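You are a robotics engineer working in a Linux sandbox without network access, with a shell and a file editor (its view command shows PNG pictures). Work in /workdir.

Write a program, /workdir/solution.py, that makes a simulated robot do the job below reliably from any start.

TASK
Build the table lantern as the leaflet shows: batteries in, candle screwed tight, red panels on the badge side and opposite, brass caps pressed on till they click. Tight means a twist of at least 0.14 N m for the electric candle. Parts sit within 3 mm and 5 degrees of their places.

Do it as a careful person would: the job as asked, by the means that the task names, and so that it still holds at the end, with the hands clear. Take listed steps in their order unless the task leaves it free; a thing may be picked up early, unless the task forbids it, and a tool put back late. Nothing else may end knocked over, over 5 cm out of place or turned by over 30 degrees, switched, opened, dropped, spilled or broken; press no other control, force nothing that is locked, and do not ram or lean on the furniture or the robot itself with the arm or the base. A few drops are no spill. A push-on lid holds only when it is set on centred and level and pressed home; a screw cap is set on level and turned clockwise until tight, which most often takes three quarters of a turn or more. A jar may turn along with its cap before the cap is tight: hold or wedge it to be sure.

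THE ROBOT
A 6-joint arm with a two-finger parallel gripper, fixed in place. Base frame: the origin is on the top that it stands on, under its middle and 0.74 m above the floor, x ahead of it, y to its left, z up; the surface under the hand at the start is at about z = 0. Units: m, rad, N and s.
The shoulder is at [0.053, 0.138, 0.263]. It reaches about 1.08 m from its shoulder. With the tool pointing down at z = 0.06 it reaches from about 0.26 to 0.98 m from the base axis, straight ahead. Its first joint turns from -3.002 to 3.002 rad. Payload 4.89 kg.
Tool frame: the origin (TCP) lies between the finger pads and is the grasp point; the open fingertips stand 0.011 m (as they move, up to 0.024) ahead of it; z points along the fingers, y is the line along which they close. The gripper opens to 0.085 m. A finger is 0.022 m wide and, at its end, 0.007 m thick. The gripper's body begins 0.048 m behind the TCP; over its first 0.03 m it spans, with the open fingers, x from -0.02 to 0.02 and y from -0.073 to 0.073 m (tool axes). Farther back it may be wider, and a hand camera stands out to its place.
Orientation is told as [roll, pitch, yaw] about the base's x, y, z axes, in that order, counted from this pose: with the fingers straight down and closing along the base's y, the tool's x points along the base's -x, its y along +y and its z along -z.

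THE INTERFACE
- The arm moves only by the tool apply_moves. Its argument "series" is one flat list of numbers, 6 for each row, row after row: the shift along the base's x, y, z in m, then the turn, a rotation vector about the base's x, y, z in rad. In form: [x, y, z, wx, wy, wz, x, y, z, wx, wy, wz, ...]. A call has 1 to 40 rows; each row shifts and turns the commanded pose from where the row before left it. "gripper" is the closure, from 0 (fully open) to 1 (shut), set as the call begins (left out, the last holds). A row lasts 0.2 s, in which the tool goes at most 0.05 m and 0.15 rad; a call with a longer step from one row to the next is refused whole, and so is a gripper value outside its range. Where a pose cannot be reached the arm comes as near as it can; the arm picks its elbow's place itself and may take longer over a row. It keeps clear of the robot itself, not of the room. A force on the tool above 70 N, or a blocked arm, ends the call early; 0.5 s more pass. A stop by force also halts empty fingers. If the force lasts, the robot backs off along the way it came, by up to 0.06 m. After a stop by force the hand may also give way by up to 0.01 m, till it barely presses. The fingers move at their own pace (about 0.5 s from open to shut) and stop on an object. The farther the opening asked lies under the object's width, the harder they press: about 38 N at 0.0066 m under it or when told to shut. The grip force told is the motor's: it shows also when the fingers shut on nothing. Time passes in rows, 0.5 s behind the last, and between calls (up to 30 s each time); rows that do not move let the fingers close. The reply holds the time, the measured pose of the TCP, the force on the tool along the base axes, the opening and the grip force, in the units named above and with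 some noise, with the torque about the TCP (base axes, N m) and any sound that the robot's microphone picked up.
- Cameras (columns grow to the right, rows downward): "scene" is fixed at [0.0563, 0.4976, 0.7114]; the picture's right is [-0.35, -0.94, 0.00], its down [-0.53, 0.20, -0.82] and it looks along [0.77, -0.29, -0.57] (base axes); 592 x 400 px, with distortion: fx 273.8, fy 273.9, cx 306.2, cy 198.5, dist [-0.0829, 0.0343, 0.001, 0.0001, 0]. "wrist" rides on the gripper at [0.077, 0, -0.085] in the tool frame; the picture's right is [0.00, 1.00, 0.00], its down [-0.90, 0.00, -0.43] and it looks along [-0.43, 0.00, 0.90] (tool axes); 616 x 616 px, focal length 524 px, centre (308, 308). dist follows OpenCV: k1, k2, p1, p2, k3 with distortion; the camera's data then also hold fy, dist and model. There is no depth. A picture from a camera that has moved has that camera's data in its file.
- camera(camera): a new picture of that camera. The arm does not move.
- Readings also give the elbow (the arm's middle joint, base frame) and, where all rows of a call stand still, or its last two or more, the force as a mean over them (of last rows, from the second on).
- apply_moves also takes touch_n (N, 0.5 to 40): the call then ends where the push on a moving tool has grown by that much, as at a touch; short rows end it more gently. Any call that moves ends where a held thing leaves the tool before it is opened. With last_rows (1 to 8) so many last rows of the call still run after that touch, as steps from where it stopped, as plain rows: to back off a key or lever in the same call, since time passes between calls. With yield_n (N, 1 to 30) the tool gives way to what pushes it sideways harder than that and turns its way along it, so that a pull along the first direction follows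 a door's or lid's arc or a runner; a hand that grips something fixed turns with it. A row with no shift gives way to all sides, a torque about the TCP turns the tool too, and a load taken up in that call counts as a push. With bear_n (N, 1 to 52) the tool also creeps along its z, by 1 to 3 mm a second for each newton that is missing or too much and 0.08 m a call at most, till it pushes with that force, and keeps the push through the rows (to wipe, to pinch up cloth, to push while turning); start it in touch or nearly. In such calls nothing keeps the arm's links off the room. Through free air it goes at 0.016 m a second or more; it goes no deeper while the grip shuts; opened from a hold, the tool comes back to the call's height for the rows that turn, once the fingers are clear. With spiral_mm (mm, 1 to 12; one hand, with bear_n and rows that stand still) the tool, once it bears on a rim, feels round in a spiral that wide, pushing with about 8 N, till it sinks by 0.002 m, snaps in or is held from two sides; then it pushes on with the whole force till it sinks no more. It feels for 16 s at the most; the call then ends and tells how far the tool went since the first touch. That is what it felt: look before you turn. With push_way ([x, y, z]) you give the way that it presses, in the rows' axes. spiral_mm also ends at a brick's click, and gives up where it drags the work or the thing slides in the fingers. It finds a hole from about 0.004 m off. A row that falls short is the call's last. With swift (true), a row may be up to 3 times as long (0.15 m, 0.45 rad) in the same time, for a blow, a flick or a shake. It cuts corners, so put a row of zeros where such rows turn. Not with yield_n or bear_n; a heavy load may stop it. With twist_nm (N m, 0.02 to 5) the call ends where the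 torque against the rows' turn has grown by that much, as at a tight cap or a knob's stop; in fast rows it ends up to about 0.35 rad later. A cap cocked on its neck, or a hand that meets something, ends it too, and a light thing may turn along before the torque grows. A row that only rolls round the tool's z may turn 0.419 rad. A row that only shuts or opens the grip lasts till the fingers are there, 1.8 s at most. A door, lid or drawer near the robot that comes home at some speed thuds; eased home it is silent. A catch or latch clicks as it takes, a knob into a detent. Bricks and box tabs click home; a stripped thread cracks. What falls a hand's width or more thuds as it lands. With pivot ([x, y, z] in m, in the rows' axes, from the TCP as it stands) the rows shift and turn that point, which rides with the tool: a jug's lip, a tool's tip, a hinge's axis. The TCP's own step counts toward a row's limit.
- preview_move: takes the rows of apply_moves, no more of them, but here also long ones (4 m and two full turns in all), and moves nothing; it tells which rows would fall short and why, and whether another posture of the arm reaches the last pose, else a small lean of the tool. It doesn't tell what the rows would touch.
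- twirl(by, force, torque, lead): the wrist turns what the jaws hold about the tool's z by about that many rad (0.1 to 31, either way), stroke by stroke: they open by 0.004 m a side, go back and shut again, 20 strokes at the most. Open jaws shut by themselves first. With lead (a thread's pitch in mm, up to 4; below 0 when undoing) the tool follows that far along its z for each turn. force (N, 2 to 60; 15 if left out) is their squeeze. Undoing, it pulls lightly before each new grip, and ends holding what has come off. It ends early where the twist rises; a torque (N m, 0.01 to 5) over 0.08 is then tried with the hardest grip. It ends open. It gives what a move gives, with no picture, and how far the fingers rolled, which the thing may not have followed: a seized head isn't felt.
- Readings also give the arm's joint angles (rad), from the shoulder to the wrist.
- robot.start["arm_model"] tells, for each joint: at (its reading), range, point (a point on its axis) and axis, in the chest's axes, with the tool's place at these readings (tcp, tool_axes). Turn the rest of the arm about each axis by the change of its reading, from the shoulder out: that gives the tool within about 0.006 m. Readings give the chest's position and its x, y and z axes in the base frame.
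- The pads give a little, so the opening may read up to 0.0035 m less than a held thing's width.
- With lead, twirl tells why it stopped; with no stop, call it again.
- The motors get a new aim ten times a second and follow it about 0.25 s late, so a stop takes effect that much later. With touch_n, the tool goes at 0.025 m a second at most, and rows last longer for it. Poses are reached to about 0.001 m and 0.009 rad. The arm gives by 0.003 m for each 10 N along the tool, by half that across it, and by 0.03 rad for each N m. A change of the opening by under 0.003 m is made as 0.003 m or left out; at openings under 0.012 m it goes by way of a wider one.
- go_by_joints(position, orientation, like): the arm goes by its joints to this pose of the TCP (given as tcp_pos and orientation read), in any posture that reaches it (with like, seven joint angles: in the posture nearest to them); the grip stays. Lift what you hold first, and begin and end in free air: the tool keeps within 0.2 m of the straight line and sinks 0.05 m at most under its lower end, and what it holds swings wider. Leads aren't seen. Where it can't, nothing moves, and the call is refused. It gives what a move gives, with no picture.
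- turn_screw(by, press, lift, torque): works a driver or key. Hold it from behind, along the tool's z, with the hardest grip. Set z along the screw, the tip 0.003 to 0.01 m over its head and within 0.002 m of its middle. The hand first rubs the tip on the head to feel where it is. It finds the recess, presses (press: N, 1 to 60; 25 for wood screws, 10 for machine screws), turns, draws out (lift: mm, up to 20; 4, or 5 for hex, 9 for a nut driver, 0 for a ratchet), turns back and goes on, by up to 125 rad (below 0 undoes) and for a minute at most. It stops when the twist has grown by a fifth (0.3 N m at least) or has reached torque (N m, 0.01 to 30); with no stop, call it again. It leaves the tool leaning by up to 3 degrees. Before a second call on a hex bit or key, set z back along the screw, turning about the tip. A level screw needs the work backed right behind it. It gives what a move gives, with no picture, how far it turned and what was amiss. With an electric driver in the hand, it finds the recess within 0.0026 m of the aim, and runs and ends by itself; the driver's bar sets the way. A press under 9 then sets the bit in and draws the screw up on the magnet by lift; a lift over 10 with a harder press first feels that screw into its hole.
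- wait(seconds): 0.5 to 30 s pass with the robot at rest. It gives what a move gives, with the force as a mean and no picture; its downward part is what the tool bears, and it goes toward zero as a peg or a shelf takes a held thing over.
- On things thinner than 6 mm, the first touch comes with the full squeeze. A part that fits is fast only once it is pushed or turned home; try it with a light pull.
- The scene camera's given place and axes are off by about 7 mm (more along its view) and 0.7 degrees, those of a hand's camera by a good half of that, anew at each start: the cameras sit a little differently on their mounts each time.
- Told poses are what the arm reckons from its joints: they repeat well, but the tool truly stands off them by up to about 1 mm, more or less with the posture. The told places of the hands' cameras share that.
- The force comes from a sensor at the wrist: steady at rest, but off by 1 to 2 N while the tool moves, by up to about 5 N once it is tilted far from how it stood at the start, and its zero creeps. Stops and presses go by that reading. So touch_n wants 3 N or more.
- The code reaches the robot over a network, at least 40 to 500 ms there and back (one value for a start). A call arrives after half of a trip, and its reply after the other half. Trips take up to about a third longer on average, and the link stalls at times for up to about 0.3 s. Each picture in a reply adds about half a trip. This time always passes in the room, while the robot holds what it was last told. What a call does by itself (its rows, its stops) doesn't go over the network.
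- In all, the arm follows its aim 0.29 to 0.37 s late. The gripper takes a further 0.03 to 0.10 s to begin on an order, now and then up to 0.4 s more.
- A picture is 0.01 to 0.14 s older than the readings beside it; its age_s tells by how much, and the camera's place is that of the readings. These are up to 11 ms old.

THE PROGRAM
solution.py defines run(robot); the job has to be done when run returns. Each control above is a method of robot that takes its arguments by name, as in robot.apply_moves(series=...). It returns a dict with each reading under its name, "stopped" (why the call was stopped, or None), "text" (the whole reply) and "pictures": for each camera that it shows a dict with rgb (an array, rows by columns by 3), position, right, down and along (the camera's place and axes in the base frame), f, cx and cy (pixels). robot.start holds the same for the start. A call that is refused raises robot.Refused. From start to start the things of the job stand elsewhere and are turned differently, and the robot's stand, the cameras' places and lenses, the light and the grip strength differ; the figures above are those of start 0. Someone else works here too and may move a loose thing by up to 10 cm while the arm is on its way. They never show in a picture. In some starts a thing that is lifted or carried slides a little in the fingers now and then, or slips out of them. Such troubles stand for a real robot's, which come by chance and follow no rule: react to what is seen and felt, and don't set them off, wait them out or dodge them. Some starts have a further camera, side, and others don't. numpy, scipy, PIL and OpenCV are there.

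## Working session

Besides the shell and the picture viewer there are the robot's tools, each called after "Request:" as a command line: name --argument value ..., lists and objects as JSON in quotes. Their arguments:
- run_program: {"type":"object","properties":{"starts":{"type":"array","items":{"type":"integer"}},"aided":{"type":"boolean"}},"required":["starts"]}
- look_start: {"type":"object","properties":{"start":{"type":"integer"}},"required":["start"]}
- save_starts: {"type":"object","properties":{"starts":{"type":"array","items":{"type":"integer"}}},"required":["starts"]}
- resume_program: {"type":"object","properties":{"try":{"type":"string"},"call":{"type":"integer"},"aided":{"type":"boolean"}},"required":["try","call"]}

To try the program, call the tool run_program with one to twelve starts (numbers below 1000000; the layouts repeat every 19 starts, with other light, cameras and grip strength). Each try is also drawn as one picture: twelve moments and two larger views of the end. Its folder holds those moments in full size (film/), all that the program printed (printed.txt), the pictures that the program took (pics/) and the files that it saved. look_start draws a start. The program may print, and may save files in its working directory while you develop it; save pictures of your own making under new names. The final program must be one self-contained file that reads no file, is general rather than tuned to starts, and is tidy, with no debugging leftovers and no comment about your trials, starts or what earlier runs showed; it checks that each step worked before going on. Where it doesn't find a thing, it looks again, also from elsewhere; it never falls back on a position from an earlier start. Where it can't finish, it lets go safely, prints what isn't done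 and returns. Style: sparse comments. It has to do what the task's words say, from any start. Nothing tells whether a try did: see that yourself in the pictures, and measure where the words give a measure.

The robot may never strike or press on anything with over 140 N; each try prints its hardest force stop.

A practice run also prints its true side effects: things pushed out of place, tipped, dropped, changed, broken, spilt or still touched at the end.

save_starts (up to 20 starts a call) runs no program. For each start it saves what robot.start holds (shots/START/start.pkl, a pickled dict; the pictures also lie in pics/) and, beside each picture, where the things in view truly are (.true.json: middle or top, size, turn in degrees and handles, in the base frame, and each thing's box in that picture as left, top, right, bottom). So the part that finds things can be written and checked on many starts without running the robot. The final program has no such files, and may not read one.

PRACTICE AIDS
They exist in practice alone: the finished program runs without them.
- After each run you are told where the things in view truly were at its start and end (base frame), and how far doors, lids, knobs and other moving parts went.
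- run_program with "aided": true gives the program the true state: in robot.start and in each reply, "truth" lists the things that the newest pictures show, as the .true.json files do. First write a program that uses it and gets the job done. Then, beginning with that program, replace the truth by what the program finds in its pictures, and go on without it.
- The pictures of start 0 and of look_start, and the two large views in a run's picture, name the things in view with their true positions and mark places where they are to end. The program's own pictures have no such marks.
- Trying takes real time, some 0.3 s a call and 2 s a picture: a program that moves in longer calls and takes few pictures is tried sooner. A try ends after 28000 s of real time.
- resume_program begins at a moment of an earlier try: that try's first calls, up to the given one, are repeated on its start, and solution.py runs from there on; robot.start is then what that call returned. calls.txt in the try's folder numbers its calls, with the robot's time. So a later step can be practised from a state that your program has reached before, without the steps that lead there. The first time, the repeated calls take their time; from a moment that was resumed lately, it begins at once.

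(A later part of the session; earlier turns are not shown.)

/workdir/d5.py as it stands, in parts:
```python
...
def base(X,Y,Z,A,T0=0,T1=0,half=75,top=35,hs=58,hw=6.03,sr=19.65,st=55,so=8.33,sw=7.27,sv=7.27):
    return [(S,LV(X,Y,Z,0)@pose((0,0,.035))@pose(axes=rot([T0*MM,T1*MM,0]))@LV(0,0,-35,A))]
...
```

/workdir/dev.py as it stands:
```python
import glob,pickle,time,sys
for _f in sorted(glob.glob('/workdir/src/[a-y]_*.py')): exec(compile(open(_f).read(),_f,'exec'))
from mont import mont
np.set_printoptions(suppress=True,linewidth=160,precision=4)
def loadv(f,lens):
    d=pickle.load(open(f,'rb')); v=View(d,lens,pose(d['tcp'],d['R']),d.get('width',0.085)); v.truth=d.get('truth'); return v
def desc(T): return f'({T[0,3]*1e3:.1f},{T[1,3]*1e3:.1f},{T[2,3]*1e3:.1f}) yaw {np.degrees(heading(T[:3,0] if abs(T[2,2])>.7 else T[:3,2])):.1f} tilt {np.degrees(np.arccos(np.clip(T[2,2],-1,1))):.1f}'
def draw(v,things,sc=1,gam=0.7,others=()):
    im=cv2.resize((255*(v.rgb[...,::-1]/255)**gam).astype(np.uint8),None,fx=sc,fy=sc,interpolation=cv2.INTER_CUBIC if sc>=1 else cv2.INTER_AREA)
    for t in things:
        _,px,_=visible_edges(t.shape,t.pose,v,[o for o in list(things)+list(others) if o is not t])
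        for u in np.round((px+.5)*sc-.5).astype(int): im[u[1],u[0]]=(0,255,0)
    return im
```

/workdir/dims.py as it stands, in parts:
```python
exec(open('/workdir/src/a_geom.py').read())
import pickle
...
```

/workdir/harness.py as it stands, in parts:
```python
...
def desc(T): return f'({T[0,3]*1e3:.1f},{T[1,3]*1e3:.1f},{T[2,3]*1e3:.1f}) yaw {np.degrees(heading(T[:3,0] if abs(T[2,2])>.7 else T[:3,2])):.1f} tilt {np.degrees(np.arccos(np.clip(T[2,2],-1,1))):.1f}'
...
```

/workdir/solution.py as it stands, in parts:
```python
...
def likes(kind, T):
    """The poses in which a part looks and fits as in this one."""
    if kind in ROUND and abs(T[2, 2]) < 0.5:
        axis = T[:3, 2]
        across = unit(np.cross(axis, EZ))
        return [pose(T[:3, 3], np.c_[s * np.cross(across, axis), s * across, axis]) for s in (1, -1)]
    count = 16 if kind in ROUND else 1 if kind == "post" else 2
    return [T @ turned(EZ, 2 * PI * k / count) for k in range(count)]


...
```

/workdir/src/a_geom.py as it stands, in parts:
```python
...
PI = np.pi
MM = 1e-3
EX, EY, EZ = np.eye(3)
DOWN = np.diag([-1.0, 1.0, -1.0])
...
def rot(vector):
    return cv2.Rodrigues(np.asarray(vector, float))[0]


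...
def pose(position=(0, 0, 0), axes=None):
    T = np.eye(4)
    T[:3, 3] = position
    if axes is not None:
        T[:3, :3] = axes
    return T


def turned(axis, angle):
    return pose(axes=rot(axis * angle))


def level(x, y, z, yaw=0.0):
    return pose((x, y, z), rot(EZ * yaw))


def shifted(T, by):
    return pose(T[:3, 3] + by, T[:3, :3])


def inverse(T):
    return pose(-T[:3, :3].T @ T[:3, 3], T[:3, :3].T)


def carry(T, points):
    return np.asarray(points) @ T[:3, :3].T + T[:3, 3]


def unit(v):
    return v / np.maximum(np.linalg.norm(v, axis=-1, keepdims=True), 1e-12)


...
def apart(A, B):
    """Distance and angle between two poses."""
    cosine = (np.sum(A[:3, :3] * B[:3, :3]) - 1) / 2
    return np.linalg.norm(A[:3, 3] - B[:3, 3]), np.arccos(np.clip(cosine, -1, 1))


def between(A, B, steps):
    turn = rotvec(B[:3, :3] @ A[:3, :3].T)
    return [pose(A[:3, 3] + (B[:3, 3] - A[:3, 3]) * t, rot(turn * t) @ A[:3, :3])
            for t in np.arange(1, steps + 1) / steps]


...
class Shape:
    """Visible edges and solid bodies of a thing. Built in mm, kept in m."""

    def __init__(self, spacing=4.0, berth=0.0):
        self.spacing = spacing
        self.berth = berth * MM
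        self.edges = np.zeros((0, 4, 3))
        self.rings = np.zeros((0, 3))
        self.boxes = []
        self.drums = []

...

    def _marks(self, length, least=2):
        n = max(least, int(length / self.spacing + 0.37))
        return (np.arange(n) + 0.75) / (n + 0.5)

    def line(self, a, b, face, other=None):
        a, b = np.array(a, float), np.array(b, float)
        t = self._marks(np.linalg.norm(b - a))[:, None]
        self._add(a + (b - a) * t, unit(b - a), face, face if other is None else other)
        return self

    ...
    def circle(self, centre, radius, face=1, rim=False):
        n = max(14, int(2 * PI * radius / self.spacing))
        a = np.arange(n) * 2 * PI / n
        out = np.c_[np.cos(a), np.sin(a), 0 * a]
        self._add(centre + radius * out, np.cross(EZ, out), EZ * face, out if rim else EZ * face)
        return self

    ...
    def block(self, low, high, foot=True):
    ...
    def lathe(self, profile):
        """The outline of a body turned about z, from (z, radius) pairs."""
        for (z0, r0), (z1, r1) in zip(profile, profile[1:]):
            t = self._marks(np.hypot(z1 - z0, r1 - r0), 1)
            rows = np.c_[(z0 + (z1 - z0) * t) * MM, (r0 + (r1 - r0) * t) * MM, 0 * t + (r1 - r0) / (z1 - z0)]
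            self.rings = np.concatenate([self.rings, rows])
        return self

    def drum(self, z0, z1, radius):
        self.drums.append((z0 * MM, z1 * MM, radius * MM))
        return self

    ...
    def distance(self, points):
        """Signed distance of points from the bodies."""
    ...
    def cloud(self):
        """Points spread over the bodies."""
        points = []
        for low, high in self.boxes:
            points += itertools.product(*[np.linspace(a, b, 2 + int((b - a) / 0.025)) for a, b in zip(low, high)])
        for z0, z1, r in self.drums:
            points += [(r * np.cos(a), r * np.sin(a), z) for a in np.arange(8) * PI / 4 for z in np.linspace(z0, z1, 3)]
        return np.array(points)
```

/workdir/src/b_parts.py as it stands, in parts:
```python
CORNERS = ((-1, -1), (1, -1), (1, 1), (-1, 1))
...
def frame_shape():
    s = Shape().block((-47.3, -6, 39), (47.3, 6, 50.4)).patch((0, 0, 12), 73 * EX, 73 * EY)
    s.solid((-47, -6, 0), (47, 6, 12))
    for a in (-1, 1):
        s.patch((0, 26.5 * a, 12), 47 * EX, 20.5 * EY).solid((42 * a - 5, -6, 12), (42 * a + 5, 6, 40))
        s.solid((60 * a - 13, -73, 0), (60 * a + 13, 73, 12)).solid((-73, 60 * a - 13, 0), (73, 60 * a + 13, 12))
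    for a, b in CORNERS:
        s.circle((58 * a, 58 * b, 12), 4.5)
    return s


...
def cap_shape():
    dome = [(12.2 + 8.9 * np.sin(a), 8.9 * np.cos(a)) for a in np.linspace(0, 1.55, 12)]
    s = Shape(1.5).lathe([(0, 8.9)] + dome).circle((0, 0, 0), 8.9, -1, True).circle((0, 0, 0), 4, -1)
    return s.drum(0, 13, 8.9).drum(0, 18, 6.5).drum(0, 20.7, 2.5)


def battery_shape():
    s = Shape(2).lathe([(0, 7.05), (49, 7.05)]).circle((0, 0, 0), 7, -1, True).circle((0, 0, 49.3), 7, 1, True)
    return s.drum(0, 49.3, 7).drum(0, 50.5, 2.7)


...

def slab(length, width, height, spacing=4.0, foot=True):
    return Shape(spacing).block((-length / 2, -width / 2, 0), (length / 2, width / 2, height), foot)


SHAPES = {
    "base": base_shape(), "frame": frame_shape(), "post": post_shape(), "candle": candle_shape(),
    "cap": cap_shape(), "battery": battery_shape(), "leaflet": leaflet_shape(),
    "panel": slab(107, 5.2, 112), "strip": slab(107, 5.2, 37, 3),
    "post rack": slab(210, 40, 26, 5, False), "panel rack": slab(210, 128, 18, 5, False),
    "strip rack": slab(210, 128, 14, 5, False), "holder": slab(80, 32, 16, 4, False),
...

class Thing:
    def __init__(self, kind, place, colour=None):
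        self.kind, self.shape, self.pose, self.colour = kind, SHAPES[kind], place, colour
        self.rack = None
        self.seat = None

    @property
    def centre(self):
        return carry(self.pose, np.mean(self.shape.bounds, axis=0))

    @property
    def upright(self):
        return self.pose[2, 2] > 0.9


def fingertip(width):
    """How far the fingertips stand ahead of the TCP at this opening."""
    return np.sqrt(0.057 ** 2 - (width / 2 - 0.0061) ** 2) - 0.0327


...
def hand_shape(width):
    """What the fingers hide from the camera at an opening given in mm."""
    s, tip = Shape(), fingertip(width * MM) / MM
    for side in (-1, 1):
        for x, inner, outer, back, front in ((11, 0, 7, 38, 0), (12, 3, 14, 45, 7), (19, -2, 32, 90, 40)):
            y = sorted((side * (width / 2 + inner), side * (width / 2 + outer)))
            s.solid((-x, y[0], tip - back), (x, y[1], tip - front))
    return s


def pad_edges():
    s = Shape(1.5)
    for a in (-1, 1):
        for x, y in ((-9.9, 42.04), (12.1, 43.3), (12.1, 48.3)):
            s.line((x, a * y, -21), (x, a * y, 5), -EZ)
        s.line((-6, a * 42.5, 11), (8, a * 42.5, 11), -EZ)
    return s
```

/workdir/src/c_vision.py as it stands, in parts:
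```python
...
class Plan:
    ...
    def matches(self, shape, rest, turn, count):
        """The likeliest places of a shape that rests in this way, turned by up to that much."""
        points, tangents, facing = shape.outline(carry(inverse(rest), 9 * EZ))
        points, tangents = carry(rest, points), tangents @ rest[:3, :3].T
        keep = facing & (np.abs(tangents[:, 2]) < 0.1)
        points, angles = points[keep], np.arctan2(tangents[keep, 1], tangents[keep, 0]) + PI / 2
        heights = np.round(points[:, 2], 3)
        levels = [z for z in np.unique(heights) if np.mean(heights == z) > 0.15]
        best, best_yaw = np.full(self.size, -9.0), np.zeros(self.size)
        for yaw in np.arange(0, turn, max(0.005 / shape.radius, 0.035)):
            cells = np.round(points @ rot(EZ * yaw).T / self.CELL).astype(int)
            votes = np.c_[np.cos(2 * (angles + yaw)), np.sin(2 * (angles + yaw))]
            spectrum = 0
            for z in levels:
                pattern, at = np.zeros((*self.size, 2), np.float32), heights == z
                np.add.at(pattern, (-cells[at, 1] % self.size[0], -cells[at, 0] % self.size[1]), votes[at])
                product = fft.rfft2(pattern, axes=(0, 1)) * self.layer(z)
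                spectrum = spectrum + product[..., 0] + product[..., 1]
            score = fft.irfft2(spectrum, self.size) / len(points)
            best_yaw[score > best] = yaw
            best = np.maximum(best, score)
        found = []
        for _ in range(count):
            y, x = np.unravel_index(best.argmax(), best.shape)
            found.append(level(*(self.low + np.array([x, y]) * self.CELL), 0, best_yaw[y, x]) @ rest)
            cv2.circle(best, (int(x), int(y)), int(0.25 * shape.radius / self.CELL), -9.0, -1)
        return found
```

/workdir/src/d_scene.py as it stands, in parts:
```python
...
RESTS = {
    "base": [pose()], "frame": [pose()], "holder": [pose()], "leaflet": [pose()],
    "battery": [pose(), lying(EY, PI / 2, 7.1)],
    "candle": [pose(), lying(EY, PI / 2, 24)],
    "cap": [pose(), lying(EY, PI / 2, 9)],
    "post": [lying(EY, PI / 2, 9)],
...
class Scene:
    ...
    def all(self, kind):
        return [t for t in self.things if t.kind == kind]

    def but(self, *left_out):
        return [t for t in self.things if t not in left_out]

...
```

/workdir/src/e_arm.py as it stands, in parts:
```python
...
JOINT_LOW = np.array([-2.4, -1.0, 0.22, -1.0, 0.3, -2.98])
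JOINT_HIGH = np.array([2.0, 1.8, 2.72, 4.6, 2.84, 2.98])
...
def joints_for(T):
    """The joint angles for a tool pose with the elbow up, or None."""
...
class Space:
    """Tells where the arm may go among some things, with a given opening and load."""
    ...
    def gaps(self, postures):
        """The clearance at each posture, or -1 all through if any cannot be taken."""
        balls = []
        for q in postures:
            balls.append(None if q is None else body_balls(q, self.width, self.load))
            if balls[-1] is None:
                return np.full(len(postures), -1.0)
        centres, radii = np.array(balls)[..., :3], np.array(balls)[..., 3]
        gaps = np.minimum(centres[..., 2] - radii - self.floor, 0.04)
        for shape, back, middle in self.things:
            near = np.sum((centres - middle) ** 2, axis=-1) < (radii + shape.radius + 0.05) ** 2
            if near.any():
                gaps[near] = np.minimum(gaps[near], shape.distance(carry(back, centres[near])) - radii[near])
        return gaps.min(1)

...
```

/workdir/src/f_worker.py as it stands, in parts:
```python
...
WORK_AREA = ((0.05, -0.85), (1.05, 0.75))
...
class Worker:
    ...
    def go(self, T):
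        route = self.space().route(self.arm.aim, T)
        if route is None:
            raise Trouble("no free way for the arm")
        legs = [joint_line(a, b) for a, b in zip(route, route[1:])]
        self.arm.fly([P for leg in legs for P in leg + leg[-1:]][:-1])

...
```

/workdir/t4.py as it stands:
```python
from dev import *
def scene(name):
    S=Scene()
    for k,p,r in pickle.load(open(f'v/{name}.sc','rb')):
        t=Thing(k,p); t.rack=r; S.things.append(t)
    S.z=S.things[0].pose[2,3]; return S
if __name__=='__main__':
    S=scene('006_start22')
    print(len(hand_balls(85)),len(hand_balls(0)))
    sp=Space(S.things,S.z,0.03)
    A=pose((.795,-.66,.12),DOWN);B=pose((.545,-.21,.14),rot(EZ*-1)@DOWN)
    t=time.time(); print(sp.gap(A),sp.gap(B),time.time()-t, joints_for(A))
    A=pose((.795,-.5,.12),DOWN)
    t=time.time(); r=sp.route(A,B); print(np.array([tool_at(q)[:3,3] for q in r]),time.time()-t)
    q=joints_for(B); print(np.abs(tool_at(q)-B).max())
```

View /workdir/v/a.png

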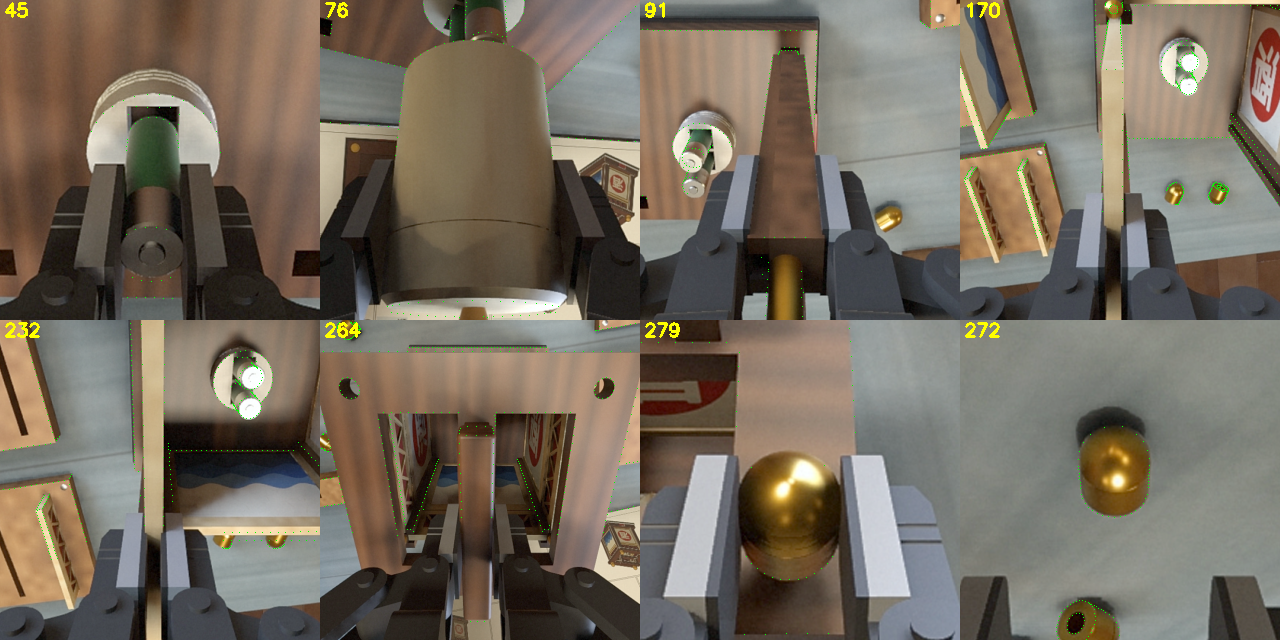

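```bash
cd /workdir && python3 - <<'EOF'
import re
def edit(f,*pairs):
    s=open(f).read()
    for a,b in pairs:
        assert s.count(a)==1,(f,a,s.count(a))
        s=s.replace(a,b)
    open(f,'w').write(s)
open('ed.py','w').write('''def edit(f,*pairs):
    f='/workdir/'+f; s=open(f).read()
    for a,b in pairs:
        assert s.count(a)==1,(f,a,s.count(a))
        s=s.replace(a,b)
    open(f,'w').write(s)
def swap(f,start,end,new):
    f='/workdir/'+f; s=open(f).read(); a=s.index(start); b=s.index(end,a+1) if end else len(s)
    open(f,'w').write(s[:a]+new+s[b:])
''')
from ed import *
edit('src/a_geom.py',("def _marks(self, length, least=2):","def _marks(self, length, least):"),
 ("    def __init__(self, spacing=4.0, berth=0.0):\n        self.spacing = spacing\n","    def __init__(self, spacing=4.0, berth=0.0, least=2):\n        self.spacing, self.least = spacing, least\n"),
 ("self._marks(np.linalg.norm(b - a))","self._marks(np.linalg.norm(b - a), self.least)"),
 ("(b - a) / 0.025","(b - a) / 0.018"))
edit('src/b_parts.py',
 ("def slab(length, width, height, spacing=4.0, foot=True):\n    return Shape(spacing).block","def slab(length, width, height, spacing=4.0, foot=True):\n    return Shape(spacing, least=9 if foot else 2).block"),
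 ('slab(107, 5.2, 112), "strip": slab(107, 5.2, 37, 3)','slab(107, 5, 112), "strip": slab(107, 5, 37, 3)'),
 ("    return s.drum(0, 49.3, 7).drum(0, 50.5, 2.7)","    return s.circle((0, 0, 35), 7.05, 0, True).drum(0, 49.3, 7).drum(0, 50.5, 2.7)"),
 ("s = Shape(2).lathe([(0, 7.05)","s = Shape(1.6).lathe([(0, 7.05)"),
 ("    return s.drum(0, 13, 8.9)","    return s.circle((0, 0, 12), 8.9, 0, True).drum(0, 13, 8.9)"),
 ("((11, 0, 7, 38, 0), (12, 3, 14, 45, 7), (19, -2, 32, 90, 40))","((11, 1, 7, 38, 0), (12, 3, 14, 45, 7), (19, 1, 32, 90, 40))"),
 ("block((-47.3, -6, 39), (47.3, 6, 50.4))","block((-47.3, -6.3, 39), (47.3, 6.3, 50.4))"),
 ('''class Thing:
    def __init__(self, kind, place, colour=None):
        self.kind, self.shape, self.pose, self.colour = kind, SHAPES[kind], place, colour
        self.rack = None
        self.seat = None
''','''class Assembly(Shape):
    """Shapes at their seats, as one."""

    def __init__(self, members):
        super().__init__()
        self.members = [(shape, seat, inverse(seat)) for shape, seat in members]
        self.bounds = members[0][0].bounds

    def outline(self, eye):
        parts = []
        for shape, seat, back in self.members:
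            points, tangents, facing = shape.outline(carry(back, eye))
            parts.append((carry(seat, points), tangents @ seat[:3, :3].T, facing))
        return [np.concatenate(p) for p in zip(*parts)]

    def hides(self, eye, points, grow):
        return np.any([shape.hides(carry(back, eye), carry(back, points), grow) for shape, _, back in self.members], 0)


class Thing:
    def __init__(self, kind, place):
        self.kind, self.shape, self.pose = kind, SHAPES[kind], place
        self.rack = None
        self.seat = None
        self.redness = 0.0

    @property
    def racked(self):
        return self.rack is not None and self.upright and apart(self.rack, self.pose)[0] < 0.006
'''))
swap('src/b_parts.py','\n\ndef pad_edges',None,'')
edit('src/c_vision.py',('''        points, tangents, facing = shape.outline(carry(inverse(rest), 9 * EZ))
''','''        eye = carry(inverse(rest), 9 * EZ)
        points, tangents, facing = shape.outline(eye)
        facing &= ~shape.hides(eye, points, -0.0003)
'''),("np.mean(heights == z) > 0.15","np.mean(heights == z) > 0.12"))
EOF
cat > src/g_grips.py <<'EOF'


# ---------------------------------------------------------------- choosing grips

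ROUND = ("battery", "candle", "cap")
WIDTHS = {"battery": 14, "candle": 48, "cap": 18, "post": 18, "panel": 5, "strip": 5, "frame": 14}
STANDOFF = 0.065


class Grip:
    """The tool's pose in a part's frame, with the fingertips so many mm past a point of the part."""

    def __init__(self, point, frame, tilt, width, depth, cost):
        axes = rot(frame) @ rot(EY * tilt) @ DOWN
        self.width, self.cost = width * MM, cost
        self.tool = pose(np.array(point) * MM + axes[:, 2] * (depth * MM - fingertip(self.width)), axes)


def both_ways(*values):
    return [s * v for v in values for s in (1, -1)]


def low_depth(tilt, radius):
    """How far slanted fingertips can go past the axis of a lying part before they meet the table."""
    return (radius - 1.3 - 11 * abs(np.cos(tilt))) / abs(np.sin(tilt))


def grips(thing):
    kind, width, none = thing.kind, WIDTHS[thing.kind], np.zeros(3)
    tilts, slants = [0] + both_ways(0.2, 0.4, 0.6, 0.85), both_ways(0.8, 1.0, 1.2, 1.4, PI / 2, 1.9, 2.3)
    quarters = np.arange(4)[:, None] * PI / 2 * EZ
    if kind == "battery" and thing.upright:
        found = [Grip(41 * EZ, none, t, width, 12 - 8 * abs(t), abs(t)) for t in tilts]
    elif kind == "battery":
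        found = [Grip(40 * EZ, none, t, width, low_depth(t, 7), abs(t - 0.9) / 2) for t in slants[2:]]
    elif kind == "candle" and thing.upright:
        found = [Grip(52 * EZ, none, t, width, 16, abs(t)) for t in tilts]
    elif kind == "candle":
        found = [Grip(44 * EZ, none, t, width, 14, abs(t - 0.7) / 3) for t in both_ways(0.6) + slants]
    elif kind == "cap" and thing.upright:
        found = [Grip((2 + 11 * abs(np.sin(t))) * EZ, none, t, width, 0, abs(t)) for t in tilts]
    elif kind == "cap":
        found = [Grip((5.5 + 4.5 * abs(t) if abs(t) < 1.6 else 6) * EZ, none, t, width, low_depth(t, 9),
                      abs(abs(t) - 1.25) + 0.4 * (t < 0)) for t in slants]
        found += [Grip(10.4 * EZ, EX * PI / 2, t, 21, low_depth(t, 9), 1 + abs(np.cos(t))) for t in slants]
    elif kind == "post" and thing.upright:
        found = [Grip(150 * EZ, q, t, width, 19, abs(t)) for q in quarters for t in tilts]
    elif kind == "post":
        found = [Grip(120 * EZ, q, t, width, low_depth(t, 9), abs(t - 0.9) / 2) for q in quarters for t in slants]
    else:
        height, depth = {"panel": (102, 10), "strip": (30, 8), "frame": (45, 14)}[kind]
        found = [Grip((aside, 0, height), q, t, width, depth, abs(t) + abs(aside) / 40)
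                 for q in quarters[::2] for t in tilts for aside in (0, -18, 18)]
    return sorted(found, key=lambda grip: grip.cost)


def likes(kind, T):
    """The poses in which a part looks and fits as in this one."""
    if kind in ROUND and abs(T[2, 2]) < 0.5:
        across = unit(np.cross(T[:3, 2], EZ))
        T = pose(T[:3, 3], np.c_[np.cross(across, T[:3, 2]), across, T[:3, 2]])
        return [T @ turned(EZ, half + roll) for half in (0, PI) for roll in ((0, -0.3, 0.3) if kind == "candle" else (0,))]
    count = 24 if kind in ROUND else 1 if kind == "post" else 2
    return [T @ turned(EZ, 2 * PI * k / count) for k in range(count)]


def backed(T, distance):
    return shifted(T, -distance * T[:3, 2])


def awkwardness(space, T, *others):
    """Grows as the room between T and the other poses gets tight or the arm nears the ends of its reach."""
    gap = space.gap(T)
    for other in others:
        gap = min(gap, space.gap(T, other)) if gap > 0.0008 else gap
    if gap <= 0.0008:
        return np.inf
    q = joints_for(T)
    return 100 * max(0.006 - gap, 0) + np.maximum(0.25 - np.minimum(q - JOINT_LOW, JOINT_HIGH - q), 0).sum()


class Planner:
    """Chooses how to take a part so that it can also be put where it has to go."""

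    def __init__(self, part, others, floor):
        self.part, self.others, self.floor = part, others, floor
        self.grips = grips(part)

    def taking(self, T, grip):
        """The cost of this grip on the part at T, the part's pose as gripped and the opening to come with."""
        kind, best = self.part.kind, (np.inf, None, None)
        for spare in (0.016, 0.009):
            space = Space(self.others + [Thing(kind, T)], self.floor, grip.width + spare)
            for P in likes(kind, T) if kind in ROUND else [T]:
                tool = P @ grip.tool
                cost = awkwardness(space, tool, backed(tool, STANDOFF)) + abs(tool[2, 1])
                if cost < best[0] and joints_for(shifted(tool, 0.032 * EZ)) is not None:
                    best = (cost, P, space.width)
                if best[0] < 0.06:
                    return best
        return best

    def putting(self, goal, rise, grip_tool, width):
        """The cost of lowering the part by so much onto the goal, and the part's pose there."""
        space, best = Space(self.others, self.floor, width + 0.008), (np.inf, None)
        for P in likes(self.part.kind, goal):
            tool = P @ grip_tool
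            cost = awkwardness(space, tool, shifted(tool, rise * EZ), backed(tool, 0.05))
            if cost < best[0]:
                best = (cost, P)
            if cost < 0.01:
                break
        return best

    def move(self, T, goal, rise, known=None):
        """The best grip from T to the goal: cost, grip, the part's pose as gripped, opening."""
        best, known = (np.inf, None, None, None), {} if known is None else known
        for grip in self.grips:
            if grip.cost >= best[0]:
                break
            cost, P, opening = self.taking(T, grip)
            if grip.cost + cost < best[0]:
                if grip not in known:
                    known[grip] = self.putting(goal, rise, grip.tool, grip.width)[0]
                best = min(best, (grip.cost + cost + known[grip], grip, P, opening), key=lambda option: option[0])
        return best

    def free_spots(self):
        """Roomy spots on the part of the table that the things stand on, the best first."""
        corners = np.concatenate([carry(t.pose, t.shape.cloud) for t in self.others])[:, :2]
        hull = cv2.convexHull(corners.astype(np.float32))
        grid = np.mgrid[WORK_AREA[0][0]:WORK_AREA[1][0]:0.02, WORK_AREA[0][1]:WORK_AREA[1][1]:0.02].reshape(2, -1).T
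        spots = np.array([(*p, self.floor) for p in grid if cv2.pointPolygonTest(hull, tuple(p), True) > 0.02])
        low, high = (np.min([t.shape.distance(carry(inverse(t.pose), spots + h * EZ)) for t in self.others], axis=0)
                     for h in (0.01, 0.2))
        merit = 2 * np.minimum(low, 0.07) + np.minimum(high, 0.18) - 0.3 * np.abs(np.hypot(*spots[:, :2].T) - 0.68)
        chosen = []
        for k in np.argsort(-merit):
            if low[k] > self.part.shape.radius + 0.012 and all(np.linalg.norm(spots[k] - s) > 0.09 for s in chosen):
                chosen.append(spots[k])
        return chosen[:5]

    def laid_at(self, spot, yaw):
        """The part's pose if it rested as it does now, but turned and at that spot."""
        part = self.part
        rest = min(RESTS[part.kind], key=lambda T: abs(T[2, 2] - part.pose[2, 2]))
        middle = carry(rest, np.mean(part.shape.bounds, axis=0))
        return level(*spot, yaw) @ pose(-middle * (1, 1, 0)) @ rest

    def detour(self, goal, rise):
        """A place on the table from which the part can go to the goal, and the move to that place."""
        known = {}
        for spot in self.free_spots():
            places = [self.laid_at(spot, yaw) for yaw in np.arange(12) * PI / 6]
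            costs = [self.move(T, goal, rise, known)[0] for T in places]
            for k in np.argsort(costs)[:np.isfinite(costs).sum()]:
                first = self.move(self.part.pose, places[k], 0.03)
                if first[1]:
                    return places[k], first
        return None, (np.inf, None, None, None)

    def leaflet_aside(self, leaflet, goal, rise):
        """The nearest place for the leaflet at which it no longer bars the way, or None."""
        rest = [t for t in self.others if t is not leaflet]
        _, grip, P, opening = Planner(self.part, rest, self.floor).move(self.part.pose, goal, rise)
        if grip is None:
            return None
        points = np.concatenate([carry(t.pose, t.shape.cloud) for t in rest + [self.part]])

        def room(T):
            return leaflet.shape.distance(carry(inverse(T), points)).min()

        top, need = pose(0.149 * EY), min(room(leaflet.pose) - 0.001, 0.008)
        steps = itertools.product(np.arange(-5, 6) * 0.03, np.arange(-5, 1) * 0.02, np.arange(-3, 4) * 0.13)
        for x, y, yaw in sorted(steps, key=lambda s: np.linalg.norm(np.multiply(s, (1, 1, 0.15)))):
            T = leaflet.pose @ top @ level(x, y, 0, yaw) @ inverse(top)
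            moved = [Thing("leaflet", T)]
            if Space(moved, self.floor - 1, opening).gap(P @ grip.tool) > 0.008:
                if all(room(S) > need for S in between(leaflet.pose, T, 4)[::-1]):
                    if Planner(self.part, rest + moved, self.floor).move(self.part.pose, goal, rise)[1]:
                        return T
        return None
EOF
python3 - <<'EOF'
from ed import *
edit('src/e_arm.py',("gaps = np.minimum(centres[..., 2] - radii - self.floor, 0.04)","""heights = centres[..., 2] - radii - self.floor
        gaps = np.minimum(np.minimum(5 * heights, heights + 0.005), 0.04)"""))
EOF
cat > t7.py <<'EOF'
from t4 import *
SEATS=[('battery',pose((x*.00835,0,.035)),.06) for x in (-1,1)]+[('candle',pose((0,0,.042)),.055)]+[('post',level(a*.058,b*.058,.014,k*PI/2),.06) for k,(a,b) in enumerate(CORNERS)]
SEATS+=[(n,turned(EZ,k*PI/2)@level(0,-.058,z),r) for n,z,r in (('panel',.035,.181),('strip',.147,.069)) for k in range(4)]+[('frame',pose((0,0,.185)),.031)]+[('cap',pose((a*.058,b*.058,.1992)),.03) for a,b in CORNERS]
for f in sorted(glob.glob('v/*.sc')):
    S=scene(f[2:-3]); base=S.things[0]; o=f[6:-3]; t0=time.time()
    for kind,seat,rise in SEATS:
        p=max([t for t in S.all(kind) if t.seat is None],key=lambda t:np.hypot(*t.pose[:2,3]))
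        pl=Planner(p,S.but(p),S.z); G=base.pose@seat
        c=pl.move(p.pose,G,rise)[0]; o+=f' {kind[:2]}{c:.1f}'
        if c==np.inf:
            if kind in ROUND+('frame',):
                T,m=pl.detour(G,rise); o+=f'(D{m[0]:.1f})'; c=m[0]
            if c==np.inf and S.all('leaflet'):
                L=S.all('leaflet')[0]; T=pl.leaflet_aside(L,G,rise)
                o+='(FAIL)' if T is None else f'(L{desc(inverse(L.pose)@T)[:-9]})'
                if T is not None: L.pose=T
        p.pose,p.seat=G,seat
    print(o,f'{time.time()-t0:.0f}s',flush=True)
EOF
python3 t7.py
```

```text
start0 ba0.0 ba0.1 ca0.5 po0.0 po0.0 po0.0 po0.0 pa0.2 pa0.4 pa0.4 pa0.4 st0.0 st0.0 st0.0 st0.0 fr0.0 ca0.5 ca0.5 ca0.5 cainf(D0.9) 3s
start12 ba0.0 ba0.1 ca0.6 po0.0 po0.0 po0.0 po0.0 pa0.0 pa0.0 pa0.0 pa0.0 st0.5 st0.1 st0.0 stinf(FAIL) fr0.0 ca0.8 cainf(D2.2) cainf(D0.8) ca0.9 3s
start17 ba0.0 ba0.1 ca0.8 po0.0 po0.0 po0.0 po0.0 pa0.0 pa0.0 pa0.0 pa0.2 stinf(L(-81.7,5.0,0.0) yaw 14.9) st0.2 st0.0 st0.0 fr0.0 ca0.5 ca0.5 cainf(D0.3) ca0.8 4s
start4 ba0.0 ba0.3 cainf(D0.2) po0.0 po0.2 po0.0 po0.0 pa0.2 pa0.9 pa0.0 pa0.0 stinf(FAIL) stinf(L(-150.0,0.0,0.0) yaw -0.0) st0.2 st0.5 fr0.0 cainf(Dinf)(FAIL) ca0.6 ca0.5 ca0.7 14s
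start19 ba0.0 ba0.1 ca0.5 po0.0 po0.0 po0.0 po0.0 pa0.2 pa0.4 pa0.4 pa0.4 st0.0 st0.0 st0.0 st0.0 fr0.0 ca0.5 ca0.5 ca0.5 cainf(Dinf)(FAIL) 18s
start22 ba0.0 ba0.1 ca0.4 po0.0 po0.0 po0.0 po0.0 pa0.0 pa0.0 pa0.0 pa0.0 st1.7 st0.3 st0.2 st0.0 fr0.0 cainf(Dinf)(FAIL) ca0.9 ca0.6 ca0.5 13s
start26 ba0.0 ba0.3 ca0.1 po0.0 po0.0 po0.0 po0.0 pa0.0 pa0.0 pa0.0 pa0.1 st1.4 st0.4 st0.2 st0.0 fr0.0 ca0.7 cainf(D0.6) ca0.5 cainf(D1.5) 5s
start28 ba0.2 ba0.1 ca0.1 po0.0 po0.0 po0.0 po0.0 pa0.0 pa0.0 pa0.0 pa0.0 st1.0 st0.4 st0.2 st0.0 fr0.0 ca0.6 cainf(D1.2) cainf(D0.6) ca0.5 4s
start32 ba0.0 ba0.1 ca0.0 po0.0 po0.0 po0.0 po0.0 pa0.0 pa0.0 pa0.0 pa0.0 st0.3 st0.1 st0.0 st0.0 fr0.0 ca0.5 ca1.0 ca0.5 ca0.6 2s
start35 ba0.0 ba0.1 ca0.2 po0.0 po0.0 po0.0 po0.0 pa0.0 pa0.0 pa0.0 pa0.0 st0.9 st0.3 st0.2 st0.0 fr0.0 cainf(D1.3) ca0.1 ca1.0 ca0.5 3s
```

```bash
cd /workdir && ls && wc -l src/*.py && cat build.py harness.py
```

```text
base0.py
build.py
cal1.npy
d1.py
d2.py
d3.py
d4.py
d5.py
d6.py
dev.py
dims.py
ed.py
harness.py
mont.py
pics
pk.py
raw.sh
runs
shots
solution.py
src
start0
sv.py
t1.py
t2.py
t3.py
t4.py
t5.py
t6.py
t7.py
v
x1.py
x2.py
x3.py
  209 src/a_geom.py
  135 src/b_parts.py
  263 src/c_vision.py
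  182 src/d_scene.py
  235 src/e_arm.py
  129 src/f_worker.py
  182 src/g_grips.py
 1335 total
"""build.py [final | script.py [run_dir call]]"""
import glob,sys,pickle,re
s=''.join(open(f).read() for f in sorted(glob.glob('/workdir/src/[a-y]_*.py')))
a=sys.argv[1:]
if not a or a[0]=='final':
    s=''.join(l for l in s.splitlines(True) if not l.rstrip().endswith('# DEV'))
else:
    s+='\n\n'+open('/workdir/harness.py').read()
    if len(a)>1:
        d=glob.glob(f'/workdir/runs/{a[1]}*')[0]; n=int(a[2])
        f=glob.glob(f'{d}/st{n:03d}.pkl'); st=pickle.load(open(f[0],'rb')) if f else pickle.load(open(f'{d}/v{n:03d}.pkl','rb'))['state']
        s+=f'\nSTATE={st!r}\nCALLS[0]={n}\n'
    else: s+='\nSTATE=None\n'
    s+=open(a[0]).read()
open('/workdir/solution.py','w').write(s)
# ---- development harness
import pickle, time, base64, zlib, traceback
np.set_printoptions(suppress=True, linewidth=200, precision=2)
CALLS = [0]
VERBOSE = [False]
def desc(T): return f'({T[0,3]*1e3:.1f},{T[1,3]*1e3:.1f},{T[2,3]*1e3:.1f}) yaw {np.degrees(heading(T[:3,0] if abs(T[2,2])>.7 else T[:3,2])):.1f} tilt {np.degrees(np.arccos(np.clip(T[2,2],-1,1))):.1f}'
def diff(T): return 'd(%.1f,%.1f,%.1f)mm r(%.0f,%.0f,%.0f)' % (*T[:3,3]*1e3, *rotvec(T[:3,:3])*1e3)
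T0 = time.time()
def log(*a): print(f'[{CALLS[0]} {time.time()-T0:.0f}s]', *[f'{x:.3g}' if isinstance(x, float) else x for x in a], file=LOG, flush=True)
LOG = open('log.txt', 'w')
RAW = open('raw.txt', 'w')
class Counted:
    def __init__(s, robot): s._r = robot; s.start = robot.start; s.Refused = robot.Refused; s.truth = None
    def __getattr__(s, name):
        def call(**k):
            r = getattr(s._r, name)(**k); CALLS[0] += 1
            s.truth = r.get('truth', s.truth)
            if 'tcp_pos' in r:
                ser = np.array(k.get('series', [0]*6)).reshape(-1, 6)
                print(CALLS[0], name[:5], len(ser), ser.sum(0)*1e3, {a: b for a, b in k.items() if a != 'series'}, 't', r['time_s'], np.array(r['tcp_pos'])*1e3, r['orientation'], 'F', r['contact_force'], 'M', r['torque'], 'w', r['width'], r['grasp_force'], r['stopped'], '|', ' '.join(l for l in r['text'].split('\n') if not l.startswith(('time_s', 'tcp_pos', 'orientation', 'contact_force', 'torque', 'width', 'grasp_force', 'joint angles', 'elbow', 'chest'))), file=RAW, flush=True)
            return r
        return call
_snap = Worker.snap
def snap(self):
    v = _snap(self); v.call = CALLS[0]
    pickle.dump(dict(jpg=cv2.imencode('.jpg', v.rgb, [1, 98, cv2.IMWRITE_JPEG_SAMPLING_FACTOR, cv2.IMWRITE_JPEG_SAMPLING_FACTOR_444])[1], told=v.told, tool=v.tool, width=self.arm.width, f=v.focal, mid=v.middle, state=state(self), truth=self.arm.robot.truth), open('v%03d.pkl' % CALLS[0], 'wb'))
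    return v
Worker.snap = snap
def state(w):
    th = w.scene.things
    return dict(err=w.lens.error.tolist(), cast=w.lens.cast.tolist(), z=float(w.scene.z), aim=w.arm.aim.tolist(), held=th.index(w.held) if w.held in th else None, hold=None if w.hold is None else w.hold.tolist(),
        things=[{k: (v.tolist() if isinstance(v, (np.ndarray, np.generic)) else v) for k, v in t.__dict__.items() if k != 'shape'} for t in th], extra={k: v for k, v in w.__dict__.items() if isinstance(v, (bool, int, float, str))})
def save(w):
    pickle.dump(state(w), open('st%03d.pkl' % CALLS[0], 'wb')); log('saved')
def restore(w, s):
    w.lens.error, w.lens.cast, w.scene.z, w.arm.aim = np.array(s['err']), np.array(s['cast'], np.float32), s['z'], np.array(s['aim'])
    w.scene.things = []
    for d in s['things']:
        t = Thing(d['kind'], None); t.__dict__.update({k: np.array(v) if isinstance(v, list) else v for k, v in d.items()}); w.scene.things.append(t)
    w.base = (w.scene.all('base') or [None])[0]; w.held = None if s['held'] is None else w.scene.things[s['held']]; w.hold = None if s['hold'] is None else np.array(s['hold'])
    w.__dict__.update(s.get('extra', {}))
```

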